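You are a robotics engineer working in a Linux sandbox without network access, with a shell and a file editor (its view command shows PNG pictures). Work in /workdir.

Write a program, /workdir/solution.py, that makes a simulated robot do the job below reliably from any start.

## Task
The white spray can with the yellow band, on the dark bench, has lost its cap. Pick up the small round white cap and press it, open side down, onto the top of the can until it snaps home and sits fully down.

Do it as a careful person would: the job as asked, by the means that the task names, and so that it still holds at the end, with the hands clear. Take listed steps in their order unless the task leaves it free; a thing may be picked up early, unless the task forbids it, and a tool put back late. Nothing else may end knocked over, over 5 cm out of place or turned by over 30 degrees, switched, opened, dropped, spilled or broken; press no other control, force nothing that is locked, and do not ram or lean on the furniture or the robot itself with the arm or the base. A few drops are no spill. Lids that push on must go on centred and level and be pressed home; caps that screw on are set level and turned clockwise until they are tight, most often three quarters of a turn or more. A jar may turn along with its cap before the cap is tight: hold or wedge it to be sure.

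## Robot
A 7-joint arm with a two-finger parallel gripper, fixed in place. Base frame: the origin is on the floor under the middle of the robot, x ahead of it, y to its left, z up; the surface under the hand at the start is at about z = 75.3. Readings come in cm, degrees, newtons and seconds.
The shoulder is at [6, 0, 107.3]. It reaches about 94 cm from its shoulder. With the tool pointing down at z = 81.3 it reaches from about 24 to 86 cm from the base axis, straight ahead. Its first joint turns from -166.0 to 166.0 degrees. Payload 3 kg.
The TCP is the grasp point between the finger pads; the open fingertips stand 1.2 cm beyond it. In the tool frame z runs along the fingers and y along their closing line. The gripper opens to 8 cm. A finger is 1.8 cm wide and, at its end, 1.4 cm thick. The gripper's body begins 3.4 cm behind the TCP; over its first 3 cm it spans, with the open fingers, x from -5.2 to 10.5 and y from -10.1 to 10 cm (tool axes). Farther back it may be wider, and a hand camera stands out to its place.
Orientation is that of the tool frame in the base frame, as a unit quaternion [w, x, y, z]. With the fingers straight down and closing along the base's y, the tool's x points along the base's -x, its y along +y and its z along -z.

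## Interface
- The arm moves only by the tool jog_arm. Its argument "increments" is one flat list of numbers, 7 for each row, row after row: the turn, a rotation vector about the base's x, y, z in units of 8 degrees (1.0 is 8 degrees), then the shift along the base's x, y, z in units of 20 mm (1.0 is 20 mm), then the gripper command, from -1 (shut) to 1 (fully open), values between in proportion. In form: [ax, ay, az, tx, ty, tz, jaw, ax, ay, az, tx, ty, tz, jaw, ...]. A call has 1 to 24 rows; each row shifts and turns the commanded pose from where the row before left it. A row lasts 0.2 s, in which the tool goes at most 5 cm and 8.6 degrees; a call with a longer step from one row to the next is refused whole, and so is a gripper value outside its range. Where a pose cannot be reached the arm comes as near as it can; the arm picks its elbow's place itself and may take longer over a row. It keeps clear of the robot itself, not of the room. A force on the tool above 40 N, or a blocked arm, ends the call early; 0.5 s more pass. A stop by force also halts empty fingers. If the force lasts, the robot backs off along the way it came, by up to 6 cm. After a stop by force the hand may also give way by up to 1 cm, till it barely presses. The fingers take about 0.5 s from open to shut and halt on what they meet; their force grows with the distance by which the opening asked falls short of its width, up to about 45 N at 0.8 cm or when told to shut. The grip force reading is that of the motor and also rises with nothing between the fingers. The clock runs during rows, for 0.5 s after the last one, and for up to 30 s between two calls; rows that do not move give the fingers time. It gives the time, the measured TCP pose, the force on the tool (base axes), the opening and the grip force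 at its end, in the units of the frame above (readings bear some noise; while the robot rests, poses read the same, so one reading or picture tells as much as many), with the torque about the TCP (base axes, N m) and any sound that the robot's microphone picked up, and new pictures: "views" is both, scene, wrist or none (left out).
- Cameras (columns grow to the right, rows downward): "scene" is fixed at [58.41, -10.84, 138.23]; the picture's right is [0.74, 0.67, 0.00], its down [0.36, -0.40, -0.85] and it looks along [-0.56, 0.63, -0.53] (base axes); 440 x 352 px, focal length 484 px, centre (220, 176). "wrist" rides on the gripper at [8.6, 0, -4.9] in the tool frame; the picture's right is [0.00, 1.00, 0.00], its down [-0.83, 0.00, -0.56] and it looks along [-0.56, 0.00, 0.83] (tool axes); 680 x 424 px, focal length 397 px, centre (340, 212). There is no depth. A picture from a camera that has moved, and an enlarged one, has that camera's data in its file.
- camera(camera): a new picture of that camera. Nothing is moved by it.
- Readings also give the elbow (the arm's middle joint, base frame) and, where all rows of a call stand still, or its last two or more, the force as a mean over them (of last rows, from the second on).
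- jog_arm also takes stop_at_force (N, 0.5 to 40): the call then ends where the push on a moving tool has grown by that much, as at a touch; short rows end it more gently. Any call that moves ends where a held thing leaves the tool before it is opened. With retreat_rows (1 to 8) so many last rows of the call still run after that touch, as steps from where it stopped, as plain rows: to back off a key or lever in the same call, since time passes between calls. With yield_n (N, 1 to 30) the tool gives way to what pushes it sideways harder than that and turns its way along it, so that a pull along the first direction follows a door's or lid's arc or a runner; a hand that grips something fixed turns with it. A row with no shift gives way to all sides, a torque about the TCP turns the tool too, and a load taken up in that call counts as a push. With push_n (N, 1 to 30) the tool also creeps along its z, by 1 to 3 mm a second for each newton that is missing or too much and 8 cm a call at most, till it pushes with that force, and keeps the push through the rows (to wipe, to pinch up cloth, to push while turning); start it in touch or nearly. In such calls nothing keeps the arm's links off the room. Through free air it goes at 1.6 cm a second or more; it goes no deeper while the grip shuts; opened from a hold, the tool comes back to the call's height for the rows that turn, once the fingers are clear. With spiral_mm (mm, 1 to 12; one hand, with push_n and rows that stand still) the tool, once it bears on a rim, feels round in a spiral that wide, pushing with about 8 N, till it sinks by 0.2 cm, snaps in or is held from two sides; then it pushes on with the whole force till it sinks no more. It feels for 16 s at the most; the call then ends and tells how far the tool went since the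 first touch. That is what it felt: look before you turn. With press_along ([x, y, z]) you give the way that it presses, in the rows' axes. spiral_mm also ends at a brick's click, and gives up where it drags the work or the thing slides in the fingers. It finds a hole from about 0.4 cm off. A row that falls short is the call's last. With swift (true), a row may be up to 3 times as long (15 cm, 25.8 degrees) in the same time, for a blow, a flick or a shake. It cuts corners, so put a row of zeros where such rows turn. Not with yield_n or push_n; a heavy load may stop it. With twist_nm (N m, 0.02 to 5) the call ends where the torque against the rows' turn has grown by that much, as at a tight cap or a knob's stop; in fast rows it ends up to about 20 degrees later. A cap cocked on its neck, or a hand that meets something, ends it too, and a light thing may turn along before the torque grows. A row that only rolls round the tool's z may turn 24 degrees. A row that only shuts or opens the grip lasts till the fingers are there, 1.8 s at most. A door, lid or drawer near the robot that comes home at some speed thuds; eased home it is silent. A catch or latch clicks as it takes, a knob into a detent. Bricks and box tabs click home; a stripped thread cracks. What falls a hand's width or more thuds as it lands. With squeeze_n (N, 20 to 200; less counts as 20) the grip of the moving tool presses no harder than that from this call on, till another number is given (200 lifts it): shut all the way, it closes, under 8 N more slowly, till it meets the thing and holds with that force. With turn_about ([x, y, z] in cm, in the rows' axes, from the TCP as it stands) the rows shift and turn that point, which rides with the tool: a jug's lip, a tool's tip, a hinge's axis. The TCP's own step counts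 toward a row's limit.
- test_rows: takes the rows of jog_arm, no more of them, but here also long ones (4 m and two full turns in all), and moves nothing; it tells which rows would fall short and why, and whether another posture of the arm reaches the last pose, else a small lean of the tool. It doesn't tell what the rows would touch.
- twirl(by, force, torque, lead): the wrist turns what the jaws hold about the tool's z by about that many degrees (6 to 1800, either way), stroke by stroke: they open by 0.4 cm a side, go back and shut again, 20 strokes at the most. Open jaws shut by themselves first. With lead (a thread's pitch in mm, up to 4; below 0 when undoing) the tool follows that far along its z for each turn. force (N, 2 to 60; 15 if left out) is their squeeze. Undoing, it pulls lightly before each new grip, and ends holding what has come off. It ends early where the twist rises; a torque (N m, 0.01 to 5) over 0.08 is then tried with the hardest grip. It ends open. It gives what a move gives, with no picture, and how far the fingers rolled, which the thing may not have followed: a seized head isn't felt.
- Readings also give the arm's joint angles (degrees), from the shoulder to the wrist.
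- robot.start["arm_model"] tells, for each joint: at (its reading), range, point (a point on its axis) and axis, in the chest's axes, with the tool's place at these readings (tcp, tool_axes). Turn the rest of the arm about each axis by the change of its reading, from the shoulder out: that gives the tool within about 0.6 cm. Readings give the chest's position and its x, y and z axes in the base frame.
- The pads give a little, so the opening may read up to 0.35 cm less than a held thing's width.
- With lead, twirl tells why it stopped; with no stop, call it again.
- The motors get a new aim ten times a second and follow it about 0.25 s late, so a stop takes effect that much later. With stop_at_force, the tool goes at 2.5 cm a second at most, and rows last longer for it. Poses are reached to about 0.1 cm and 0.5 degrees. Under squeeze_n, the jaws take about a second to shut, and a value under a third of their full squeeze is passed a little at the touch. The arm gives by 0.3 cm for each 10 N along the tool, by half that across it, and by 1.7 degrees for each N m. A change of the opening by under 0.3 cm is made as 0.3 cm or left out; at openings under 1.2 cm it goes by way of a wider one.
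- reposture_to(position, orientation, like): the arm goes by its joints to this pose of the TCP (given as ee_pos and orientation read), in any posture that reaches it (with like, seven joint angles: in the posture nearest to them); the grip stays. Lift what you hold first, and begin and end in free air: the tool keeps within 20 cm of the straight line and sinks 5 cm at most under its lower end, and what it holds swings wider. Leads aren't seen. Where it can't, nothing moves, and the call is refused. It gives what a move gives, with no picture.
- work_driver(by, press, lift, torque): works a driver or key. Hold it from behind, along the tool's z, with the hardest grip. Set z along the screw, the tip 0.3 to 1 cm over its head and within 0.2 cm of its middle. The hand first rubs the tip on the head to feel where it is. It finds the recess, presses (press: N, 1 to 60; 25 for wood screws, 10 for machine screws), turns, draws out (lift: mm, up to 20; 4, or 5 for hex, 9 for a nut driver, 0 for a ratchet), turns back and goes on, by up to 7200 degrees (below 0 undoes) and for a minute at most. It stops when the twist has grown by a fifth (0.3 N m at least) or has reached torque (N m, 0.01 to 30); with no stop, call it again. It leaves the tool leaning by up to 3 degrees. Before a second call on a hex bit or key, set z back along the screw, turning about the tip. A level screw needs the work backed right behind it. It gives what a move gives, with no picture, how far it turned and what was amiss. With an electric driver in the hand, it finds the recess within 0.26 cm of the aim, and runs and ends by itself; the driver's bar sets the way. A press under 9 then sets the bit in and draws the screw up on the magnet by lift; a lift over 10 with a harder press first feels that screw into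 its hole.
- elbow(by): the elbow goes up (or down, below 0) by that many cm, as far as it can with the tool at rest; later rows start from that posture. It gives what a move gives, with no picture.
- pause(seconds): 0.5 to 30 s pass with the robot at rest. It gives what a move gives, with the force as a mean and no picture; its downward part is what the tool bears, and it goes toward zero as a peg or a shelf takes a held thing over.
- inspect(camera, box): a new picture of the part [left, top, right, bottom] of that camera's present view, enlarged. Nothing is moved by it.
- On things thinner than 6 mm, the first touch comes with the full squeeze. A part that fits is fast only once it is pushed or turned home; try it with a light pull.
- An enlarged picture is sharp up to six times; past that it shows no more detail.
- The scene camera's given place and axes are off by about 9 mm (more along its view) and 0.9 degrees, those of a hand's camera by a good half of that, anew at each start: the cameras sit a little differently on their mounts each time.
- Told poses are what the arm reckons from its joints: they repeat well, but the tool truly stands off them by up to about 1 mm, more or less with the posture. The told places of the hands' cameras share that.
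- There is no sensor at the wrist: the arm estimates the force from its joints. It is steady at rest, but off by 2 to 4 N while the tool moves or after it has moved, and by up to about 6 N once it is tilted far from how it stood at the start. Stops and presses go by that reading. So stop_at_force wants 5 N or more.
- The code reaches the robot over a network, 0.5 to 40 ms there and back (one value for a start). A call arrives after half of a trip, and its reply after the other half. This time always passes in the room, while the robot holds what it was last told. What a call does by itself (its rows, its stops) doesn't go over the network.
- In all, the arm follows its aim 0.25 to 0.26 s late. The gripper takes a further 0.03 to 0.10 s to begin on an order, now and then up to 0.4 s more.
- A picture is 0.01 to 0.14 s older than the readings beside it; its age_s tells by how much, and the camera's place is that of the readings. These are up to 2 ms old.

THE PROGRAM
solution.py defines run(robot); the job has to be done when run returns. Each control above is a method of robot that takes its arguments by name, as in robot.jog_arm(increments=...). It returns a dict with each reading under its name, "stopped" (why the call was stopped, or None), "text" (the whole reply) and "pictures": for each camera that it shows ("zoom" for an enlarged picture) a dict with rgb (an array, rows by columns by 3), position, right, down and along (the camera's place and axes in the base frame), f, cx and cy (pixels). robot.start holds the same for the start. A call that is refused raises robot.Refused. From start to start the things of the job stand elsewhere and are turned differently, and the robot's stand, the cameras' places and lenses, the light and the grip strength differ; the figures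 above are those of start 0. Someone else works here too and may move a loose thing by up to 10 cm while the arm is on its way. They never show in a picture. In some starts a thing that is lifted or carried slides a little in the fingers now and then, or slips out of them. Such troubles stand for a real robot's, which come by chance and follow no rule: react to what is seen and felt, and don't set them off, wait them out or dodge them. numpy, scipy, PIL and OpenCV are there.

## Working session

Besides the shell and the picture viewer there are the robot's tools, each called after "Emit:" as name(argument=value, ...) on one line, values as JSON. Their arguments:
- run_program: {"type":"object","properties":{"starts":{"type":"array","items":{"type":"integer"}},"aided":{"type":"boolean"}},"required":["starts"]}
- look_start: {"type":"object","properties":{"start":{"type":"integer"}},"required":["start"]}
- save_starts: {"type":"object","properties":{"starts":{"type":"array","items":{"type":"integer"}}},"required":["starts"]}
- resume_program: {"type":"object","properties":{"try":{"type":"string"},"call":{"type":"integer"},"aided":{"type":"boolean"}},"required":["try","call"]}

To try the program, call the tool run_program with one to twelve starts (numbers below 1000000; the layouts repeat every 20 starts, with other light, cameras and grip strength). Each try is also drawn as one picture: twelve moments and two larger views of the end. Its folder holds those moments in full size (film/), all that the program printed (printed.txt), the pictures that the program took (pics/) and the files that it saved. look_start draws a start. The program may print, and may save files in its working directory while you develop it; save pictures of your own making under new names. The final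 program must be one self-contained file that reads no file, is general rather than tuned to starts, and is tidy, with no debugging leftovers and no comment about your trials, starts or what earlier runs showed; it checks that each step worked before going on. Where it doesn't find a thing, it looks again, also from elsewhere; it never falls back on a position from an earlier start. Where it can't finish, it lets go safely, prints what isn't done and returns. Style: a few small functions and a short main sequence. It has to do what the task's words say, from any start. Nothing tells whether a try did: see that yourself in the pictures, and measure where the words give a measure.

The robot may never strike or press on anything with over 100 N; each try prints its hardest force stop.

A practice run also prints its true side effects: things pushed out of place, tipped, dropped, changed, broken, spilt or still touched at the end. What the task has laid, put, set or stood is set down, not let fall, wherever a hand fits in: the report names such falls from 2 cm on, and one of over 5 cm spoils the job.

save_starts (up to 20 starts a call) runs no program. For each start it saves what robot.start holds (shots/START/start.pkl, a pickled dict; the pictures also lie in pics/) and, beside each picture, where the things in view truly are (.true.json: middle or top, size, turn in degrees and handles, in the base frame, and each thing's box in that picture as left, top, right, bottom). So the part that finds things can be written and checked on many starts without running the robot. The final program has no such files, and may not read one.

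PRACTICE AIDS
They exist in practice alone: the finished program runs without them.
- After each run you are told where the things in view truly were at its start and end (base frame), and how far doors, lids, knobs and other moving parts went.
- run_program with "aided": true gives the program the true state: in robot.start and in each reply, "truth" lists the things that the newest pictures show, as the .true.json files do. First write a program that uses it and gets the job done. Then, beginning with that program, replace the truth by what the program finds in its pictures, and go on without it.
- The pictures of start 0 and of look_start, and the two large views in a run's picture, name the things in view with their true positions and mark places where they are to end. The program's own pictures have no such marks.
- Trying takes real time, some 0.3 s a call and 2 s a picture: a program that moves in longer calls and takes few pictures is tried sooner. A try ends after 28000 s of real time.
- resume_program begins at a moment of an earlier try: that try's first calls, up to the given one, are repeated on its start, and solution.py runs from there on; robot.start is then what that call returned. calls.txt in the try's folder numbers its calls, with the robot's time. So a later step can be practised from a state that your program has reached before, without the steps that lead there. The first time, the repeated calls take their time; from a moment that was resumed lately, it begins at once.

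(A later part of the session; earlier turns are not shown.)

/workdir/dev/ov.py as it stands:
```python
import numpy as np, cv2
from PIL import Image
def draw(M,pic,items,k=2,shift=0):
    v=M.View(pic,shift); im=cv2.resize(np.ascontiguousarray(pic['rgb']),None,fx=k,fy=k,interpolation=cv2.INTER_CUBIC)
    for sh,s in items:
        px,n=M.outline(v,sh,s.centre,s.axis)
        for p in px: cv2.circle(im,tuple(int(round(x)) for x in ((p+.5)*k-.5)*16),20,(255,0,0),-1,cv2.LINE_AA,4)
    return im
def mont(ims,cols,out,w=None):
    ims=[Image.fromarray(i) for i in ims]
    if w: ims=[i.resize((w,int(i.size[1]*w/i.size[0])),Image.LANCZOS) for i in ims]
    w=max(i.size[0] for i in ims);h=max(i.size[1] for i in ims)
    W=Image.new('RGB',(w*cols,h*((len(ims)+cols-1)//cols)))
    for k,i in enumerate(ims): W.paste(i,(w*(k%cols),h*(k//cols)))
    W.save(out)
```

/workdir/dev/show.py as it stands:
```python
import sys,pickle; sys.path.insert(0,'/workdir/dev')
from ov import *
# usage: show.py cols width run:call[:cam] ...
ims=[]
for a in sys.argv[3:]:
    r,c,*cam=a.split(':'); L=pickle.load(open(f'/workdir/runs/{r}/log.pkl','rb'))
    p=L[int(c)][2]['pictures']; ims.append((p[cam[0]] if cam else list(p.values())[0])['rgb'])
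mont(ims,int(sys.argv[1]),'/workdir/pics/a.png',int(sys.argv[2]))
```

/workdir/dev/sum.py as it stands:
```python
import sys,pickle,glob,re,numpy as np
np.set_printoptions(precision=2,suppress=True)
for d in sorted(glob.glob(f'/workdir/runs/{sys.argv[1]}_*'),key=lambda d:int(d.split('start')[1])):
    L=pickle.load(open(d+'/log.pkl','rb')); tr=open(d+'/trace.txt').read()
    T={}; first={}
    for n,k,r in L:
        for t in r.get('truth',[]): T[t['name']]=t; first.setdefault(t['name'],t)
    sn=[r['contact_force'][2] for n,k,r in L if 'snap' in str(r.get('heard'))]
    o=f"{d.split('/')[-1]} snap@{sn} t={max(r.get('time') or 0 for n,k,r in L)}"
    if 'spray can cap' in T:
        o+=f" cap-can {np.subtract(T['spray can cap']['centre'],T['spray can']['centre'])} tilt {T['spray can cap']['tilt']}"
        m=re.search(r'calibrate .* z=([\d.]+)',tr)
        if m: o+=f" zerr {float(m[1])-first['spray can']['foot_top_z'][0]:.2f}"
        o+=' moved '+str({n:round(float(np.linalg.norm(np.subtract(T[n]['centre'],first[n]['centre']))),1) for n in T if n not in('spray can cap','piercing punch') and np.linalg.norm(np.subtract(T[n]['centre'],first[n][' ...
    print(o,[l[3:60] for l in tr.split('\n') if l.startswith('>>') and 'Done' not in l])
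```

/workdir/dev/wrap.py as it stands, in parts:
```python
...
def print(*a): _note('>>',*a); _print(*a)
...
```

Emit:
run_program(starts=[20,21,22,23,24,26,27,29,31,32,34,35], aided=true)

```text
start 20: the program ran to its end; ended at 130 s after 141 calls; force stops 0; side effects: none; picture: runs/008_start20/film.png
truly, at the start (base frame, cm): spray can middle [23.3, 34.7, 82.1], turned 58.0 degrees
truly, at the end (base frame, cm): spray can middle [23.3, 34.7, 82.1], turned 58.0 degrees; cotton rag middle [39.6, 55.7, 74.4], its own corners [[42.6, 43.4, 74.4], [51.9, 58.6, 74.4], [36.6, 67.7, 74.4], [27.5, 52.8, 74.4]], 100% lying open; spray can cap middle [26.1, 67.6, 76.6], turned 48.0 degrees; counting tray middle [26.1, 67.6, 76.1], turned 48.0 degrees
Setback: the can went out of sight.
Setback: the can went out of sight.
Setback: the can went out of sight.
Setback: the can went out of sight.
Setback: the can went out of sight.
Setback: the can went out of sight.
Setback: the can went out of sight.
Setback: the can went out of sight.
Setback: the can went out of sight.
Setback: the can went out of sight.
Setback: the can went out of sight.
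Setback: the can went out of sight.
Setback: the can went out of sight.
Setback: the can went out of sight.
Not done: the cap has not snapped home on the can.

start 21: the program ran to its end; ended at 62 s after 56 calls; force stops 0; side effects: none; picture: runs/008_start21/film.png
truly, at the start (base frame, cm): spray can middle [6.1, 53.9, 83.1], turned -105.0 degrees; piercing punch middle [-20.4, 68.4, 87.3], turned -154.0 degrees; piercing punch middle [-25.6, 61.4, 87.3], turned 44.0 degrees; spray can cap middle [19.5, 70.0, 77.6], turned 50.0 degrees; piercing punch middle [-14.6, 75.0, 87.3], turned 49.0 degrees; counting tray middle [19.5, 70.0, 77.1], turned 50.0 degrees; cotton rag middle [33.2, 58.3, 75.4], its own corners [[36.5, 46.2, 75.4], [45.4, 61.5, 75.4], [30.0, 70.3, 75.4], [21.2, 55.2, 75.4]], 100% lying open; piercing punch middle [-8.7, 82.1, 87.3], turned 9.0 degrees
truly, at the end (base frame, cm): spray can middle [6.2, 53.9, 83.1], turned -105.0 degrees; spray can cap middle [6.2, 53.9, 90.5], turned 56.0 degrees; counting tray middle [19.5, 70.0, 77.1], turned 50.0 degrees; piercing punch middle [-20.4, 68.4, 87.3], turned -154.0 degrees; piercing punch middle [-14.6, 75.0, 87.3], turned 49.0 degrees; piercing punch middle [-8.7, 82.1, 87.3], turned 9.0 degrees; piercing punch middle [-25.6, 61.4, 87.3], turned 44.0 degrees; cotton rag middle [33.2, 58.3, 75.4], its own corners [[36.5, 46.2, 75.4], [45.4, 61.5, 75.4], [30.0, 70.3, 75.4], [21.2, 55.2, 75.4]], 100% lying open
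Setback: the cap slipped out of the fingers.
Done: the cap has snapped home and sits fully down on the can.

start 22: the program ran to its end; ended at 44 s after 41 calls; force stops 0; side effects: none; picture: runs/008_start22/film.png
truly, at the start (base frame, cm): spray can middle [19.6, 33.3, 82.1], turned -139.0 degrees; piercing punch middle [-11.7, 63.9, 86.3], turned -159.0 degrees; piercing punch middle [-5.3, 70.0, 86.3], turned 45.0 degrees; spray can cap middle [28.3, 62.5, 76.7], turned 45.0 degrees; piercing punch middle [1.0, 76.7, 86.3], turned 4.0 degrees; piercing punch middle [-17.3, 57.2, 86.3], turned 40.0 degrees; counting tray middle [28.3, 62.5, 76.1], turned 45.0 degrees; piercing punch middle [7.7, 82.4, 86.3], turned 5.0 degrees
truly, at the end (base frame, cm): spray can middle [19.6, 33.4, 82.1], turned -139.0 degrees; spray can cap middle [19.6, 33.4, 89.5], turned 28.0 degrees; cotton rag middle [41.1, 49.8, 74.5], its own corners [[43.4, 37.4, 74.5], [53.5, 52.1, 74.5], [38.7, 62.0, 74.5], [28.9, 47.6, 74.5]], 100% lying open; counting tray middle [28.3, 62.5, 76.1], turned 45.0 degrees; piercing punch middle [-11.7, 63.9, 86.3], turned -159.0 degrees
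Done: the cap has snapped home and sits fully down on the can.

start 23: the program ran to its end; ended at 42 s after 41 calls; force stops 0; side effects: none; picture: runs/008_start23/film.png
truly, at the start (base frame, cm): spray can middle [16.2, 53.1, 81.8], turned 42.0 degrees; piercing punch middle [-17.0, 65.9, 86.0], turned 38.0 degrees; piercing punch middle [-11.1, 72.3, 86.0], turned -161.0 degrees; piercing punch middle [-4.5, 78.2, 86.0], turned 42.0 degrees
truly, at the end (base frame, cm): spray can middle [16.0, 53.0, 81.8], turned 42.0 degrees; spray can cap middle [16.0, 53.0, 89.3], turned 43.0 degrees; counting tray middle [28.8, 69.3, 75.9], turned 43.0 degrees; cotton rag middle [41.0, 56.1, 74.2], its own corners [[42.9, 43.6, 74.2], [53.5, 57.9, 74.2], [39.2, 68.4, 74.2], [28.8, 54.4, 74.2]], 100% lying open; piercing punch middle [-4.5, 78.2, 86.0], turned 42.0 degrees; piercing punch middle [2.1, 84.6, 86.0], turned 2.0 degrees; piercing punch middle [9.0, 90.0, 86.0], turned 3.0 degrees; piercing punch middle [15.7, 96.4, 86.0], turned -156.0 degrees; mug middle [52.3, 73.4, 78.9], turned 43.0 degrees
Done: the cap has snapped home and sits fully down on the can.

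start 24: the program ran to its end; ended at 265 s after 270 calls; force stops 0; side effects: none; picture: runs/008_start24/film.png
truly, at the start (base frame, cm): spray can middle [25.1, 44.0, 83.4], turned 110.0 degrees; piercing punch middle [-15.7, 65.7, 87.6], turned 38.0 degrees; piercing punch middle [-9.9, 72.2, 87.6], turned -161.0 degrees
truly, at the end (base frame, cm): spray can middle [25.1, 44.0, 83.4], turned 110.0 degrees; cotton rag middle [42.4, 56.3, 75.8], its own corners [[44.2, 43.8, 75.8], [54.8, 58.1, 75.8], [40.5, 68.5, 75.8], [30.1, 54.5, 75.8]], 100% lying open; spray can cap middle [30.0, 69.4, 78.0], turned 43.0 degrees; counting tray middle [30.0, 69.4, 77.4], turned 43.0 degrees
Setback: the can went out of sight.
Setback: the can is nowhere to be seen.
Setback: the can went out of sight.
Setback: the can went out of sight.
Setback: the can went out of sight.
Setback: the can is nowhere to be seen.
Setback: the can went out of sight.
Setback: the can went out of sight.
Setback: the can went out of sight.
Setback: the can is nowhere to be seen.
Setback: the can went out of sight.
Setback: the can is nowhere to be seen.
Setback: the can went out of sight.
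Setback: the can went out of sight.
Not done: the cap has not snapped home on the can.

start 26: the program ran to its end; ended at 41 s after 40 calls; force stops 0; side effects: none; picture: runs/008_start26/film.png
truly, at the start (base frame, cm): spray can middle [38.7, 25.7, 83.6], turned 152.0 degrees; piercing punch middle [35.5, 62.1, 87.8], turned 156.0 degrees; piercing punch middle [26.8, 61.4, 87.8], turned -5.0 degrees; piercing punch middle [44.3, 61.9, 87.8], turned 0.0 degrees; piercing punch middle [53.5, 62.1, 87.8], turned -41.0 degrees; spray can cap middle [62.7, 32.8, 78.2], turned 0.0 degrees; counting tray middle [62.7, 32.8, 77.7], turned 0.0 degrees
truly, at the end (base frame, cm): spray can middle [38.7, 25.8, 83.6], turned 152.0 degrees; spray can cap middle [38.7, 25.8, 91.1], turned 1.0 degrees; counting tray middle [62.7, 32.8, 77.7], turned 0.0 degrees; cotton rag middle [62.7, 14.8, 76.0], its own corners [[55.5, 4.4, 76.0], [73.0, 7.6, 76.0], [69.7, 25.0, 76.0], [52.5, 21.9, 76.0]], 100% lying open; piercing punch middle [44.3, 61.9, 87.8], turned 0.0 degrees; piercing punch middle [53.5, 62.1, 87.8], turned -41.0 degrees; piercing punch middle [62.2, 61.4, 87.8], turned -40.0 degrees
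Done: the cap has snapped home and sits fully down on the can.

start 27: the program ran to its end; ended at 44 s after 40 calls; force stops 0; side effects: none; picture: runs/008_start27/film.png
truly, at the start (base frame, cm): spray can middle [3.1, 41.5, 82.4], turned 43.0 degrees; spray can cap middle [24.5, 68.7, 76.9], turned 45.0 degrees; counting tray middle [24.5, 68.7, 76.4], turned 45.0 degrees; cotton rag middle [37.2, 56.0, 74.7], its own corners [[39.5, 43.6, 74.7], [49.7, 58.2, 74.7], [35.0, 68.2, 74.7], [25.0, 53.8, 74.7]], 100% lying open; piercing punch middle [-2.7, 82.9, 86.6], turned 4.0 degrees; piercing punch middle [-21.1, 63.6, 86.6], turned 40.0 degrees; piercing punch middle [4.0, 88.6, 86.6], turned 5.0 degrees
truly, at the end (base frame, cm): spray can middle [3.1, 41.5, 82.4], turned 43.0 degrees; spray can cap middle [3.1, 41.5, 89.8], turned 57.0 degrees; piercing punch middle [-15.5, 70.2, 86.6], turned -159.0 degrees; piercing punch middle [-9.1, 76.3, 86.6], turned 45.0 degrees; counting tray middle [24.5, 68.7, 76.4], turned 45.0 degrees; cotton rag middle [37.2, 56.0, 74.7], its own corners [[39.5, 43.6, 74.7], [49.7, 58.2, 74.7], [35.0, 68.2, 74.7], [25.0, 53.8, 74.7]], 100% lying open; piercing punch middle [-2.7, 82.9, 86.6], turned 4.0 degrees
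Done: the cap has snapped home and sits fully down on the can.

start 29: the program ran to its end; ended at 16 s after 29 calls; force stops 0; side effects: none; picture: runs/008_start29/film.png
truly, at the start (base frame, cm): spray can middle [14.3, 46.8, 81.7], turned -80.0 degrees; piercing punch middle [-16.7, 60.3, 85.9], turned 42.0 degrees; piercing punch middle [-11.3, 67.2, 85.9], turned -156.0 degrees
truly, at the end (base frame, cm): spray can middle [14.3, 46.8, 81.7], turned -80.0 degrees; piercing punch middle [-16.7, 60.3, 85.9], turned 42.0 degrees; piercing punch middle [-11.3, 67.2, 85.9], turned -156.0 degrees; piercing punch middle [-5.2, 73.6, 85.9], turned 47.0 degrees
Setback: a pose was out of reach.
Setback: a pose was out of reach.
Setback: a pose was out of reach.
Setback: a pose was out of reach.
Setback: a pose was out of reach.
Setback: a pose was out of reach.
Setback: a pose was out of reach.
Setback: a pose was out of reach.
Setback: a pose was out of reach.
Setback: a pose was out of reach.
Setback: a pose was out of reach.
Setback: a pose was out of reach.
Setback: a pose was out of reach.
Setback: a pose was out of reach.
Not done: the cap has not snapped home on the can.

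start 31: the program ran to its end; ended at 45 s after 41 calls; force stops 0; side effects: none; picture: runs/008_start31/film.png
truly, at the start (base frame, cm): spray can middle [30.0, 27.6, 83.0], turned -18.0 degrees
truly, at the end (base frame, cm): spray can middle [29.9, 27.6, 83.0], turned -18.0 degrees; spray can cap middle [29.9, 27.6, 90.4], turned 10.0 degrees; cotton rag middle [40.4, 53.1, 75.3], its own corners [[43.4, 40.8, 75.3], [52.7, 56.0, 75.3], [37.5, 65.2, 75.3], [28.4, 50.3, 75.3]], 100% lying open; counting tray middle [27.1, 65.1, 77.0], turned 48.0 degrees
Done: the cap has snapped home and sits fully down on the can.

start 32: the program ran to its end; ended at 43 s after 41 calls; force stops 0; side effects: none; picture: runs/008_start32/film.png
truly, at the start (base frame, cm): spray can middle [13.3, 40.1, 83.5], turned 111.0 degrees; piercing punch middle [-16.0, 62.5, 87.7], turned 42.0 degrees; piercing punch middle [-10.5, 69.3, 87.7], turned -157.0 degrees; piercing punch middle [-4.3, 75.6, 87.7], turned 46.0 degrees; piercing punch middle [1.8, 82.4, 87.7], turned 6.0 degrees
truly, at the end (base frame, cm): spray can middle [13.3, 40.1, 83.5], turned 110.0 degrees; spray can cap middle [13.3, 40.1, 91.0], turned 41.0 degrees; piercing punch middle [-10.5, 69.3, 87.7], turned -157.0 degrees; piercing punch middle [-16.0, 62.5, 87.7], turned 42.0 degrees; counting tray middle [29.5, 69.1, 77.5], turned 47.0 degrees; cotton rag middle [42.6, 56.7, 75.9], its own corners [[45.3, 44.4, 75.9], [55.0, 59.3, 75.9], [39.9, 68.9, 75.9], [30.5, 54.2, 75.9]], 100% lying open; piercing punch middle [-4.3, 75.6, 87.7], turned 46.0 degrees
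Done: the cap has snapped home and sits fully down on the can.

start 34: the program ran to its end; ended at 42 s after 40 calls; force stops 0; side effects: none; picture: runs/008_start34/film.png
truly, at the start (base frame, cm): spray can middle [34.0, 35.1, 83.1], turned 176.0 degrees
truly, at the end (base frame, cm): spray can middle [34.0, 35.2, 83.1], turned 176.0 degrees; spray can cap middle [34.0, 35.2, 90.6], turned 14.0 degrees; cotton rag middle [41.4, 54.0, 75.5], its own corners [[42.7, 41.5, 75.5], [54.0, 55.2, 75.5], [40.1, 66.4, 75.5], [29.1, 52.9, 75.5]], 100% lying open; counting tray middle [29.8, 67.8, 77.1], turned 40.0 degrees; mug middle [53.4, 70.9, 80.1], turned 40.0 degrees
Done: the cap has snapped home and sits fully down on the can.

start 35: the program ran to its end; ended at 76 s after 67 calls; force stops 0; side effects: none; picture: runs/008_start35/film.png
truly, at the start (base frame, cm): spray can middle [12.3, 54.5, 82.8], turned -112.0 degrees; cotton rag middle [37.9, 53.0, 75.1], its own corners [[40.6, 40.7, 75.1], [50.2, 55.6, 75.1], [35.2, 65.2, 75.1], [25.8, 50.5, 75.1]], 100% lying open; spray can cap middle [24.8, 65.4, 77.3], turned 47.0 degrees; counting tray middle [24.8, 65.4, 76.8], turned 47.0 degrees
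truly, at the end (base frame, cm): spray can middle [12.2, 54.5, 82.8], turned -112.0 degrees; spray can cap middle [12.2, 54.5, 90.2], turned 11.0 degrees; counting tray middle [24.8, 65.4, 76.8], turned 47.0 degrees; piercing punch middle [-9.0, 72.0, 87.0], turned 46.0 degrees; cotton rag middle [37.9, 53.0, 75.1], its own corners [[40.6, 40.7, 75.1], [50.2, 55.6, 75.1], [35.2, 65.2, 75.1], [25.8, 50.5, 75.1]], 100% lying open; mug middle [48.0, 71.1, 79.8], turned 47.0 degrees
Setback: the cap slipped out of the fingers.
Setback: the cap slipped out of the fingers.
Done: the cap has snapped home and sits fully down on the can.
```

```bash
cd /workdir && python3 dev/sum.py 008 | cut -c1-200; head -22 runs/008_start20/trace.txt | cut -c1-220; echo; head -22 runs/008_start24/trace.txt | cut -c1-220; echo; head -8 runs/008_start29/trace.txt | cut -c1-260; python3 -c "
import pickle
L=pickle.load(open('runs/008_start29/log.pkl','rb'))
for i in (0,2,4): print(L[i][0],{k:v for k,v in L[i][1].items()},L[i][2]['text'])
"
```

```text
008_start20 snap@[] t=130.1 cap-can [ 2.8 32.9 -5.5] tilt 0 moved {} ['Setback: the can went out of sight.', 'Setback: the can went out of sight.', 'Setback: the can went out of sight.', 'Setback: the
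008_start21 snap@[21.4] t=62.4 cap-can [0.  0.  7.4] tilt 0 zerr -0.12 moved {} ['Setback: the cap slipped out of the fingers.']
008_start22 snap@[19.3] t=43.8 cap-can [0.  0.  7.4] tilt 0 zerr -0.08 moved {} []
008_start23 snap@[18.9] t=42.1 cap-can [0.  0.  7.5] tilt 0 zerr -0.05 moved {} []
008_start24 snap@[] t=265.3 cap-can [ 4.9 25.4 -5.4] tilt 0 moved {} ['Setback: the can went out of sight.', 'Setback: the can is nowhere to be seen.', 'Setback: the can went out of sight.', 'Setback:
008_start26 snap@[15.4] t=40.8 cap-can [0.  0.  7.5] tilt 0 zerr -0.11 moved {} []
008_start27 snap@[13.8] t=43.7 cap-can [0.  0.  7.4] tilt 0 zerr -0.13 moved {} []
008_start29 snap@[] t=16.1 ['Setback: a pose was out of reach.', 'Setback: a pose was out of reach.', 'Setback: a pose was out of reach.', 'Setback: a pose was out of reach.', 'Setback: a pose was out
008_start31 snap@[21.9] t=44.6 cap-can [0.  0.  7.4] tilt 0 zerr -0.11 moved {} []
008_start32 snap@[25.1] t=43.4 cap-can [0.  0.  7.5] tilt 0 zerr -0.05 moved {} []
008_start34 snap@[18.7] t=41.6 cap-can [0.  0.  7.5] tilt 0 zerr -0.03 moved {} []
008_start35 snap@[16.5] t=76.1 cap-can [0.  0.  7.4] tilt 0 zerr 0.02 moved {} ['Setback: the cap slipped out of the fingers.', 'Setback: the cap slipped out of the fingers.']
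#1 scene [(can, 23.3, 34.7, 82.1, 0)]
  = find_can [23.16 36.58 79.81] [0. 0. 1.] 0.99
#2 jog [] t=3.0 p=[23.14, 36.61, 100.84] F=[0.4, -0.2, -0.4] w=8.0 
#3 wrist [(can, 23.3, 34.7, 82.1, 0), (cap, 26.1, 67.6, 76.6, 0), (ray, 26.1, 67.6, 76.1, 0)]
  = find_can [23.34 34.56 80.24] [0. 0. 1.] 1.00
#4 wrist [(can, 23.3, 34.7, 82.1, 0), (cap, 26.1, 67.6, 76.6, 0), (ray, 26.1, 67.6, 76.1, 0)]
#5 jog [] t=5.0 p=[24.38, 32.22, 96.52] F=[0.4, 0.2, 0.4] w=8.0 
#6 wrist [(can, 23.3, 34.7, 82.1, 0), (cap, 26.1, 67.6, 76.6, 0), (ray, 26.1, 67.6, 76.1, 0)]
#7 jog [] t=7.0 p=[17.31, 37.67, 101.39] F=[-0.3, -0.4, -2.1] w=8.0 
#8 wrist [(can, 23.3, 34.7, 82.1, 0), (cap, 26.1, 67.6, 76.6, 0), (ray, 26.1, 67.6, 76.1, 0)]
#9 jog [] t=9.3 p=[25.74, 35.59, 96.47] F=[0.3, 1.0, -0.3] w=8.0 
#10 wrist [(can, 23.3, 34.7, 82.1, 0), (cap, 26.1, 67.6, 76.6, 0), (ray, 26.1, 67.6, 76.1, 0)]
  = find_can [23.33 34.58 80.23] [0. 0. 1.] 0.99
  = find_can None
>> Setback: the can went out of sight.
#11 jog [] t=10.4 p=[25.71, 35.59, 96.81] F=[0.4, 0.5, -0.6] w=8.0 
#12 jog [] t=12.4 p=[23.3, 34.57, 100.84] F=[-0.7, 0.4, 0.8] w=8.0 
#13 wrist [(can, 23.3, 34.7, 82.1, 0), (cap, 26.1, 67.6, 76.6, 0), (ray, 26.1, 67.6, 76.1, 0)]
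  = find_can [23.36 34.57 80.24] [0. 0. 1.] 0.98
#14 wrist [(can, 23.3, 34.7, 82.1, 0), (cap, 26.1, 67.6, 76.6, 0), (ray, 26.1, 67.6, 76.1, 0)]
#15 jog [] t=14.4 p=[24.38, 32.22, 96.5] F=[0.6, -0.3, 0.5] w=8.0 
#16 wrist [(can, 23.3, 34.7, 82.1, 0), (cap, 26.1, 67.6, 76.6, 0), (ray, 26.1, 67.6, 76.1, 0)]

#1 scene [(can, 25.1, 44.0, 83.4, 0)]
  = find_can [25.52 45.47 80.92] [0. 0. 1.] 0.95
#2 jog [] t=2.9 p=[25.54, 45.46, 100.83] F=[-1.5, -1.7, -0.9] w=8.02 
#3 wrist [(can, 25.1, 44.0, 83.4, 0), (cap, 30.0, 69.4, 78.0, 0), (ray, 30.0, 69.4, 77.4, 0)]
  = find_can [24.98 43.66 83.34] [0. 0. 1.] 0.79
#4 wrist [(can, 25.1, 44.0, 83.4, 0), (cap, 30.0, 69.4, 78.0, 0), (ray, 30.0, 69.4, 77.4, 0)]
#5 jog [] t=4.8 p=[26.02, 41.32, 99.55] F=[-0.2, -1.0, -1.1] w=8.02 
#6 wrist [(can, 25.1, 44.0, 83.4, 0), (cap, 30.0, 69.4, 78.0, 0), (ray, 30.0, 69.4, 77.4, 0)]
#7 jog [] t=6.7 p=[18.74, 46.42, 104.34] F=[-1.2, -1.0, -0.6] w=8.02 
#8 wrist [(can, 25.1, 44.0, 83.4, 0), (cap, 30.0, 69.4, 78.0, 0), (ray, 30.0, 69.4, 77.4, 0)]
#9 jog [] t=8.8 p=[27.17, 44.83, 99.48] F=[0.2, -1.5, 1.4] w=8.02 
#10 wrist [(can, 25.1, 44.0, 83.4, 0), (cap, 30.0, 69.4, 78.0, 0), (ray, 30.0, 69.4, 77.4, 0)]
  = find_can [24.94 43.67 83.35] [0. 0. 1.] 0.78
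  = find_can None
>> Setback: the can went out of sight.
#11 jog [] t=11.1 p=[24.91, 43.64, 100.81] F=[0.7, 0.6, -0.8] w=8.02 
#12 wrist [(can, 25.1, 44.0, 83.4, 0), (cap, 30.0, 69.4, 78.0, 0), (ray, 30.0, 69.4, 77.4, 0)]
  = find_can None
#13 scene [(can, 25.1, 44.0, 83.4, 0), (cap, 30.0, 69.4, 78.0, 0), (ray, 30.0, 69.4, 77.4, 0)]
  = find_can [25.51 45.48 80.89] [0. 0. 1.] 0.94
#14 jog [] t=12.4 p=[23.5, 40.37, 100.72] F=[0.4, 0.9, -0.2] w=8.02 
#15 wrist [(can, 25.1, 44.0, 83.4, 0), (cap, 30.0, 69.4, 78.0, 0), (ray, 30.0, 69.4, 77.4, 0)]

#1 scene [(can, 14.3, 46.8, 81.7, 0)]
  = find_can [14.26 47.11 79.92] [0. 0. 1.] 0.99
#2 jog [] t=2.7 p=[-6.38, 38.15, 109.68] F=[0.0, 1.2, -0.9] w=7.99 {out of reach, approached as far as the arm can: "row 4 (row 4: the arm would meet the robots body; short by 1.0 cm and"}
>> Setback: a pose was out of reach.
#3 scene [(can, 14.3, 46.8, 81.7, 0)]
  = find_can [14.21 47.08 79.83] [0. 0. 1.] 0.98
#4 jog [] t=3.7 p=[-6.39, 38.16, 109.68] F=[0.4, 0.9, -1.2] w=7.99 {out of reach, approached as far as the arm can: "row 1 (row 1: the arm would meet the robots body; short by 2.7 cm and"}
>> Setback: a pose was out of reach.
start {} time: 0.0
ee_pos: [-15.45, 34.24, 113.55]
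orientation: [0.0, 0.0, 1.0, 0.0]
contact_force: [0.0, 0.0, 0.0]
ft_torque: [0.0, 0.0, 0.0]
width: 7.99
gripper_force: 0.0
joint angles: [58.3, -47.4, 49.4, 134.6, 34.3, 82.3, 91.4]
elbow: [-9.59, -13.39, 132.63]
chest position: [-0.01, 0.01, 107.31]
chest axes: [[1.0, 0.0, 0.0], [0.0, 1.0, 0.0], [0.0, 0.0, 1.0]]
jog_arm {'increments': [5.106034757773792e-17, -6.079491545279483e-17, 0.8338787577493872, 1.2379949057683537, 0.5361305905901096, -0.53125, 1.0, 5.106034757773792e-17, -6.079491545279483e-17, 0.8338787577493872, 1.2379949057683537, 0.5361305905901096, -0.53125, 1.0, 5.106034757773792e-17, -6.079491545279483e-17, 0.8338787577493872, 1.2379949057683537, 0.5361305905901096, -0.53125, 1.0, 5.106034757773792e-17, -6.079491545279483e-17, 0.8338787577493872, 1.2379949057683537, 0.5361305905901096, -0.53125, 1.0, 5.106034757773792e-17, -6.079491545279483e-17, 0.8338787577493872, 1.2379949057683537, 0.5361305905901096, -0.53125, 1.0, 5.106034757773792e-17, -6.079491545279483e-17, 0.8338787577493872, 1.2379949057683537, 0.5361305905901096, -0.53125, 1.0, 5.106034757773792e-17, -6.079491545279483e-17, 0.8338787577493872, 1.2379949057683537, 0.5361305905901096, -0.53125, 1.0, 5.106034757773792e-17, -6.079491545279483e-17, 0.8338787577493872, 1.2379949057683537, 0.5361305905901096, -0.53125, 1.0, 5.106034757773792e-17, -6.079491545279483e-17, 0.8338787577493872, 1.2379949057683537, 0.5361305905901096, -0.53125, 1.0, 5.106034757773792e-17, -6.079491545279483e-17, 0.8338787577493872, 1.2379949057683537, 0.5361305905901096, -0.53125, 1.0, 5.106034757773792e-17, -6.079491545279483e-17, 0.8338787577493872, 1.2379949057683537, 0.5361305905901096, -0.53125, 1.0, 5.106034757773792e-17, -6.079491545279483e-17, 0.8338787577493872, 1.2379949057683537, 0.5361305905901096, -0.53125, 1.0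]} time: 2.7
ee_pos: [-6.38, 38.15, 109.68]
orientation: [-0.001, -0.211, 0.977, 0.0]
contact_force: [0.0, 1.2, -0.9]
ft_torque: [-0.09, -0.31, 0.19]
width: 7.99
gripper_force: 0.0
joint angles: [17.6, -82.8, 57.6, 135.5, 60.9, 106.5, 31.4]
elbow: [-25.51, -2.69, 115.69]
out of reach, approached as far as the arm can: row 4 (row 4: the arm would meet the robot's body; short by 1.0 cm and 2.0 degrees)
joints allow a turn about the tool's z of: [90.0, 0.0]
chest position: [-0.01, 0.01, 107.31]
chest axes: [[1.0, -0.0001, 0.0], [0.0001, 1.0, 0.0], [0.0, 0.0, 1.0]]
jog_arm {'increments': [0.0010661742017202803, -0.0012682439191898714, 0.7740527281315859, 1.1439660725136325, 0.495877823615474, -0.49333333333333385, 1.0, 0.0010661742017202803, -0.0012682439191898714, 0.7740527281315859, 1.1439660725136325, 0.495877823615474, -0.49333333333333385, 1.0, 0.0010661742017202803, -0.0012682439191898714, 0.7740527281315859, 1.1439660725136325, 0.495877823615474, -0.49333333333333385, 1.0, 0.0010661742017202803, -0.0012682439191898714, 0.7740527281315859, 1.1439660725136325, 0.495877823615474, -0.49333333333333385, 1.0, 0.0010661742017202803, -0.0012682439191898714, 0.7740527281315859, 1.1439660725136325, 0.495877823615474, -0.49333333333333385, 1.0, 0.0010661742017202803, -0.0012682439191898714, 0.7740527281315859, 1.1439660725136325, 0.495877823615474, -0.49333333333333385, 1.0, 0.0010661742017202803, -0.0012682439191898714, 0.7740527281315859, 1.1439660725136325, 0.495877823615474, -0.49333333333333385, 1.0, 0.0010661742017202803, -0.0012682439191898714, 0.7740527281315859, 1.1439660725136325, 0.495877823615474, -0.49333333333333385, 1.0, 0.0010661742017202803, -0.0012682439191898714, 0.7740527281315859, 1.1439660725136325, 0.495877823615474, -0.49333333333333385, 1.0]} time: 3.7
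ee_pos: [-6.39, 38.16, 109.68]
orientation: [-0.001, -0.211, 0.977, 0.0]
contact_force: [0.4, 0.9, -1.2]
ft_torque: [-0.09, -0.26, 0.17]
width: 7.99
gripper_force: 0.1
joint angles: [17.6, -82.7, 57.6, 135.5, 60.9, 106.4, 31.4]
elbow: [-25.39, -2.7, 115.69]
out of reach, approached as far as the arm can: row 1 (row 1: the arm would meet the robot's body; short by 2.7 cm and 6.0 degrees)
joints allow a turn about the tool's z of: [90.0, 0.0]
chest position: [-0.01, 0.01, 107.31]
chest axes: [[1.0, 0.0, 0.0], [0.0, 1.0, 0.0], [0.0, 0.0, 1.0]]
```

```bash
cd /workdir && python3 dev/show.py 4 450 008_start20:4 008_start20:6 008_start20:8 008_start20:10 008_start24:12 008_start24:6 008_start24:8 008_start24:10
```

```text
(no output)
```

View /workdir/pics/a.png

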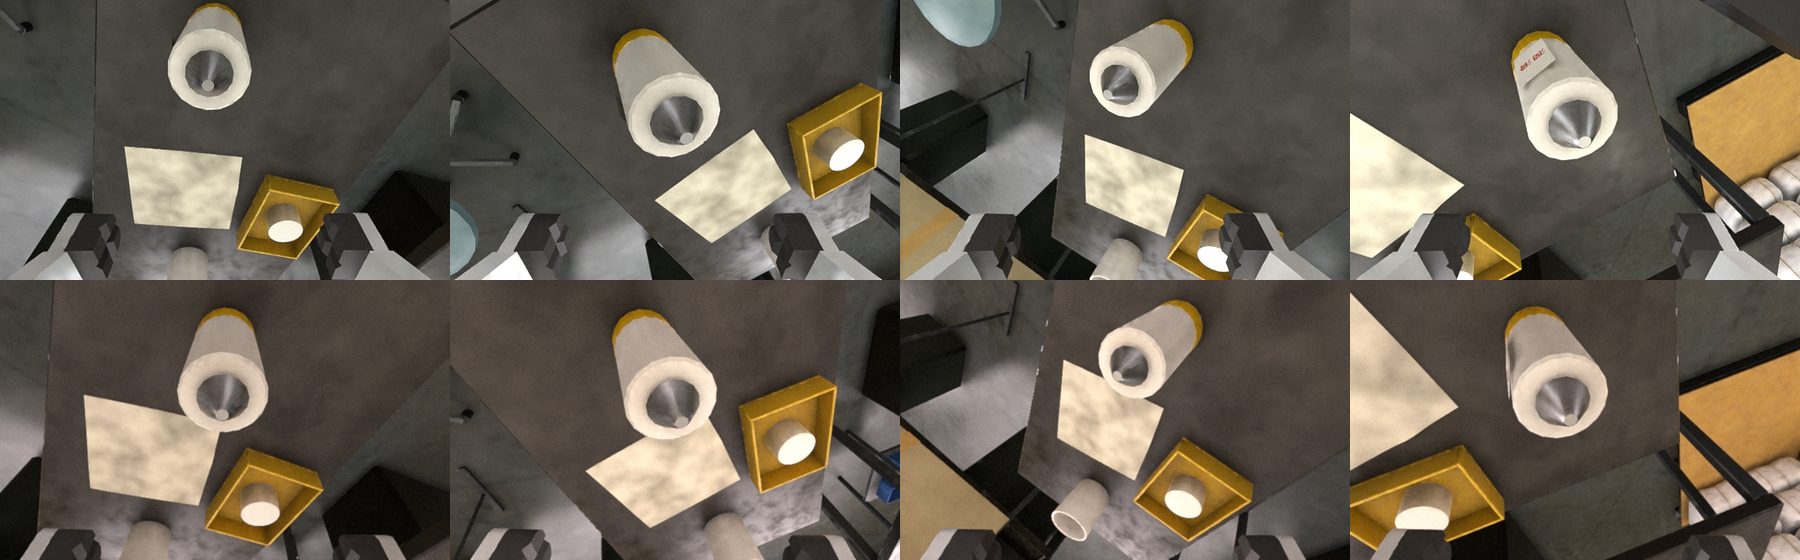

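```bash
cd /workdir && python3 -c "
import pickle,glob,numpy as np
for s in range(20):
    d=pickle.load(open(f'shots/{s}/start.pkl','rb')); print(s,d['ee_pos'],d['joint angles'],d['elbow'], round(np.hypot(d['ee_pos'][0]-6,d['ee_pos'][1]),1))
for r in sorted(glob.glob('runs/008*')):
    d=pickle.load(open(r+'/log.pkl','rb'))[0][2]; print(r[-2:],d['ee_pos'],d['joint angles'],d['elbow'])
print(d['arm_model'])
"
```

```text
0 [16.67, 49.76, 103.86] [77.6, -4.5, 0.3, 128.8, -0.2, 55.7, 78.2] [7.19, 5.59, 139.38] 50.9
1 [11.57, 43.5, 112.37] [73.5, -21.2, 8.2, 132.9, 3.2, 68.2, 80.0] [3.8, -3.29, 139.7] 43.9
2 [38.09, 30.7, 112.42] [43.6, -20.0, 0.1, 132.0, 0.0, 68.1, 43.7] [3.82, -2.12, 139.79] 44.4
3 [21.76, 46.41, 105.95] [71.0, -9.0, 0.3, 130.7, 0.0, 58.2, 71.2] [6.99, 2.99, 139.8] 49.0
4 [-4.05, 47.38, 105.33] [42.6, -17.8, 56.5, 131.8, 17.3, 59.4, 88.8] [-2.59, 1.42, 138.81] 48.4
5 [39.45, -18.8, 108.41] [-26.7, -29.7, -2.4, 146.2, -1.3, 63.5, -28.4] [-1.81, 3.5, 138.8] 38.4
6 [14.13, 35.42, 113.27] [76.0, -35.3, 0.9, 143.1, 0.5, 72.2, 76.6] [3.11, -11.19, 137.81] 36.3
7 [16.76, 33.76, 112.05] [71.4, -36.8, 0.8, 146.0, 0.5, 70.9, 71.8] [2.01, -11.57, 137.49] 35.4
8 [39.65, 27.91, 105.97] [37.7, -18.2, 1.9, 140.0, 0.6, 58.4, 39.2] [4.2, -1.01, 139.89] 43.7
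9 [3.04, 38.39, 113.74] [64.6, -34.8, 24.8, 139.0, 14.5, 73.8, 81.2] [-2.19, -9.3, 137.51] 38.5
10 [34.47, 43.03, 105.22] [55.9, -4.2, 0.6, 126.4, 0.1, 57.7, 56.4] [9.19, 4.99, 139.4] 51.6
11 [34.87, 24.77, 113.01] [39.9, -32.0, 0.6, 141.1, 0.4, 70.9, 40.2] [-1.6, -6.21, 138.5] 38.0
12 [-4.74, 48.26, 110.92] [40.7, -20.3, 56.3, 124.4, 18.1, 68.3, 88.2] [-3.5, 0.79, 138.51] 49.4
13 [-5.65, 45.53, 105.49] [53.8, -18.3, 48.0, 134.3, 15.8, 59.2, 92.1] [-1.71, -0.21, 138.99] 47.0
14 [9.26, 51.96, 106.64] [78.7, -4.2, 7.5, 124.2, 0.7, 60.1, 85.9] [6.1, 5.9, 139.38] 52.1
15 [5.15, 50.87, 107.53] [66.9, -7.3, 23.3, 125.7, 3.3, 61.1, 88.5] [4.39, 4.5, 139.6] 50.9
16 [12.98, 43.03, 107.79] [79.1, -19.6, 1.6, 138.5, 0.6, 61.1, 80.3] [5.2, -2.71, 139.81] 43.6
17 [26.66, 40.56, 114.1] [73.8, -18.9, -9.7, 128.1, -3.3, 70.5, 65.8] [6.61, -2.79, 139.8] 45.5
18 [-13.17, 46.71, 110.2] [81.9, -9.9, 28.9, 123.7, 5.2, 65.0, 108.3] [2.32, 2.2, 139.7] 50.5
19 [36.2, 31.26, 105.25] [45.8, -18.2, 0.2, 141.2, 0.1, 57.0, 45.9] [4.52, -1.51, 139.91] 43.5
20 [50.11, 20.09, 103.49] [24.4, -8.3, 0.1, 133.7, 0.1, 54.5, 24.4] [9.3, 1.51, 139.8]
21 [3.99, 45.43, 104.62] [57.5, -17.1, 33.6, 138.0, 11.2, 56.9, 83.7] [0.7, 0.1, 139.5]
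22 [13.22, 48.96, 111.9] [75.3, -11.0, 5.9, 123.7, 1.2, 67.3, 80.6] [5.72, 2.21, 139.91]
23 [-21.31, 51.8, 109.41] [124.2, 5.5, -6.6, 108.2, 0.7, 66.3, 117.3] [0.49, 9.8, 138.0]
24 [-3.12, 37.76, 112.35] [71.3, -34.6, 27.4, 140.3, 16.0, 71.7, 89.2] [-1.39, -10.11, 137.52]
26 [34.31, 34.32, 109.93] [50.1, -19.0, 0.4, 134.8, 0.1, 64.2, 50.3] [4.41, -1.89, 139.9]
27 [11.96, 50.87, 105.2] [77.0, -4.9, 6.2, 127.2, 0.6, 57.5, 82.8] [6.4, 5.52, 139.51]
29 [-15.45, 34.24, 113.55] [58.3, -47.4, 49.4, 134.6, 34.3, 82.3, 91.4] [-9.59, -13.39, 132.63]
31 [15.22, 34.4, 112.3] [73.7, -36.6, 1.1, 145.4, 0.6, 71.1, 74.6] [2.38, -11.7, 137.61]
32 [-8.18, 47.81, 107.26] [48.9, -14.6, 54.6, 127.5, 13.6, 61.8, 96.1] [-1.28, 1.89, 139.11]
34 [27.3, 25.6, 114.82] [6.4, -50.9, 32.5, 143.5, 24.8, 83.3, 25.1] [-14.5, 2.18, 132.6]
35 [29.41, 40.96, 112.31] [60.2, -15.1, 0.1, 127.4, 0.1, 67.7, 60.3] [5.81, -0.19, 140.0]
{'at': [60.15, -15.12, 0.12, 127.43, 0.05, 67.68, 60.27], 'range': [[-164.0, 164.0], [-99.0, 99.0], [-164.0, 164.0], [6.0, 174.0], [-164.0, 164.0], [-33.0, 179.0], [-209.0, 119.0]], 'point': [[6.0, 0.0, 0.0], [6.0, 0.0, 0.0], [1.9, -7.15, 30.51], [5.85, -0.23, 32.66], [25.02, 33.34, 25.71], [25.02, 33.34, 25.71], [29.38, 40.98, 15.01]], 'axis': [[0.0, 0.0, 1.0], [-0.8674, 0.4977, 0.0], [-0.1298, -0.2262, 0.9654], [-0.8684, 0.4959, -0.0006], [0.4589, 0.8033, -0.3797], [-0.8682, 0.4962, 0.0003], [-0.0001, 0.0003, -1.0]], 'slides': [False, False, False, False, False, False, False], 'tcp': [29.38, 40.98, 5.01], 'tool_axes': [[-1.0, 0.0002, 0.0002], [0.0002, 1.0, 0.0003], [-0.0001, 0.0003, -1.0]]}
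```

View /workdir/runs/008_start29/film.png

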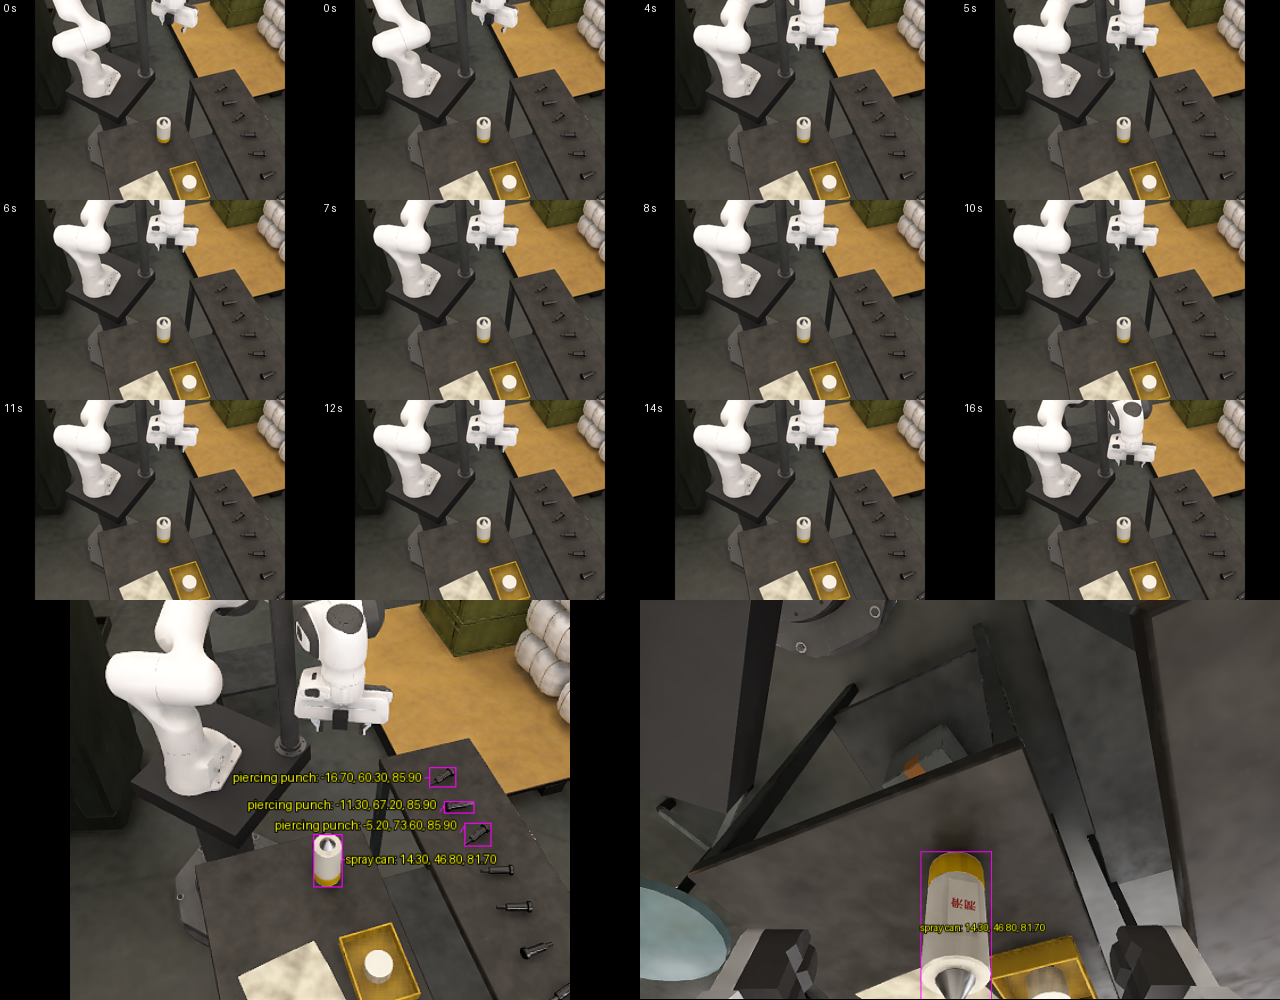

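```bash
cd /workdir && python3 -c "
import pickle,numpy as np,sys
sys.path.insert(0,'dev')
from ov import *
L=pickle.load(open('runs/008_start29/log.pkl','rb'))
p=L[0][2]['pictures']['scene']
d=np.array(p['right'])*(193.6-p['cx'])+np.array(p['down'])*(127.6-p['cy'])+np.array(p['along'])*p['f']
e=np.array(p['position']); print(e,e+d*(74-e[2])/d[2])
ims=[pickle.load(open(f'runs/008_start{s}/log.pkl','rb'))[0][2]['pictures']['scene']['rgb'] for s in (29,23,34,24,20,26)]
mont(ims,3,'pics/a.png',560)
for s in (29,23,34,24,20,26): print(pickle.load(open(f'runs/008_start{s}/log.pkl','rb'))[0][2]['pictures']['scene']['position'])
for s in (23,34,21,32):
  L=pickle.load(open(f'runs/008_start{s}/log.pkl','rb'))
  print(s)
  for n,k,r in L[:20]:
    if n=='jog_arm': print('  ',r['ee_pos'],r['joint angles'],r['elbow'])
"
```

```text
[ 70.79  78.38 187.63] [-16.29175252  17.45979744  74.        ]
[ 70.79  78.38 187.63]
[ 66.54  26.99 139.29]
[ 84.62  16.88 134.95]
[ 71.64  12.83 141.93]
[-10.49  74.66 157.26]
[ 53.32 -30.54 145.86]
23
   [14.72, 54.23, 100.77] [97.8, 4.6, -17.2, 122.9, 2.0, 52.9, -2.0] [7.0, 10.6, 138.2]
   [17.5, 51.24, 96.12] [93.3, 2.0, -17.8, 136.4, 22.9, 34.8, 17.8] [8.0, 9.11, 138.62]
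   [9.12, 54.56, 101.05] [102.9, 7.3, -9.4, 119.1, -26.3, 62.9, 28.0] [4.6, 12.11, 137.61]
   [17.74, 54.93, 96.04] [85.3, 16.5, -10.7, 112.0, 13.0, 64.9, -62.0] [8.9, 16.5, 135.29]
   [26.47, 65.13, 99.54] [89.5, 29.0, -20.5, 91.1, 11.1, 62.0, -6.4] [9.08, 22.0, 131.2]
   [26.46, 65.2, 99.49] [89.4, 29.0, -20.4, 91.1, 11.1, 61.9, -6.6] [9.1, 22.11, 131.19]
   [28.84, 69.14, 95.6] [84.6, 39.8, -17.4, 79.1, 12.3, 62.7, -14.2] [10.9, 25.89, 126.49]
   [28.79, 69.19, 82.22] [83.5, 50.9, -15.4, 80.4, 15.4, 50.6, -15.6] [11.5, 29.1, 120.99]
34
   [33.63, 35.83, 100.8] [8.5, -15.7, 43.2, 141.3, 14.0, 51.3, -10.7] [2.41, 5.19, 139.31]
   [34.27, 33.43, 97.91] [9.0, -17.6, 39.0, 150.3, 36.9, 40.7, 7.6] [1.8, 4.59, 139.41]
   [28.43, 40.05, 102.79] [1.0, -20.6, 65.1, 135.8, -6.7, 58.4, 15.2] [-1.98, 7.3, 138.09]
   [36.26, 36.5, 97.94] [7.4, 1.2, 40.1, 130.0, 9.1, 61.7, -60.0] [12.2, 6.2, 138.79]
   [28.19, 63.48, 100.89] [40.7, 29.6, 36.4, 92.9, -19.2, 64.0, 11.5] [19.0, 17.6, 131.5]
   [28.15, 63.48, 100.91] [40.6, 29.4, 36.5, 93.1, -19.1, 63.7, 11.3] [18.99, 17.62, 131.61]
   [29.76, 67.75, 96.94] [45.3, 40.9, 34.4, 81.0, -24.0, 65.5, 4.9] [20.81, 21.61, 126.71]
   [29.79, 67.68, 83.55] [46.9, 51.5, 30.8, 83.5, -30.1, 53.3, 8.2] [22.81, 24.19, 121.39]
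21
   [4.78, 52.09, 100.77] [61.2, -0.2, 30.2, 128.6, 0.2, 51.8, -0.2] [5.81, 8.19, 138.91]
   [6.17, 54.17, 100.77] [60.5, 3.6, 29.6, 124.4, -2.3, 52.6, 1.5] [7.01, 10.01, 138.41]
   [8.14, 52.5, 98.7] [57.5, -0.8, 27.9, 135.3, 20.6, 38.5, 20.3] [6.42, 7.91, 139.0]
   [-0.65, 54.12, 103.47] [68.1, 6.6, 37.3, 117.5, -30.4, 67.6, 30.1] [5.2, 11.31, 137.91]
   [7.7, 56.15, 98.6] [54.3, 16.7, 33.6, 111.2, 0.1, 66.6, -52.6] [11.38, 15.41, 135.62]
   [17.65, 63.41, 100.74] [60.6, 21.3, 21.4, 101.0, -8.7, 59.5, 5.4] [12.5, 17.7, 134.01]
   [17.65, 63.41, 100.73] [60.6, 21.3, 21.4, 101.0, -8.7, 59.5, 5.4] [12.5, 17.7, 134.01]
   [19.46, 70.0, 96.7] [63.4, 36.5, 20.4, 83.6, -13.6, 62.3, -0.1] [14.6, 23.7, 128.1]
32
   [13.39, 40.69, 100.77] [56.1, -20.0, 23.5, 148.4, 10.5, 50.5, -8.2] [1.18, -1.22, 139.6]
   [14.84, 38.45, 98.09] [55.2, -23.3, 20.1, 158.0, 32.6, 39.8, 9.9] [0.58, -2.78, 139.41]
   [6.47, 41.67, 102.96] [50.7, -22.0, 45.8, 142.5, -10.0, 59.8, 18.9] [-2.7, -1.29, 138.7]
   [15.19, 42.1, 98.05] [57.3, -6.3, 17.1, 138.0, 12.0, 61.2, -63.0] [6.28, 4.99, 139.6]
   [28.21, 64.89, 101.17] [63.6, 27.4, 9.1, 89.4, -4.6, 63.6, 2.6] [14.48, 20.1, 131.6]
   [28.25, 64.91, 101.12] [63.6, 27.4, 9.1, 89.5, -4.6, 63.4, 2.8] [14.48, 20.1, 131.6]
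   [29.41, 69.01, 97.23] [63.2, 38.4, 11.0, 77.8, -7.5, 64.5, -11.1] [16.29, 23.9, 126.99]
   [29.43, 69.01, 83.79] [63.6, 48.7, 10.1, 80.7, -9.7, 51.5, -9.7] [17.68, 26.71, 122.1]
```

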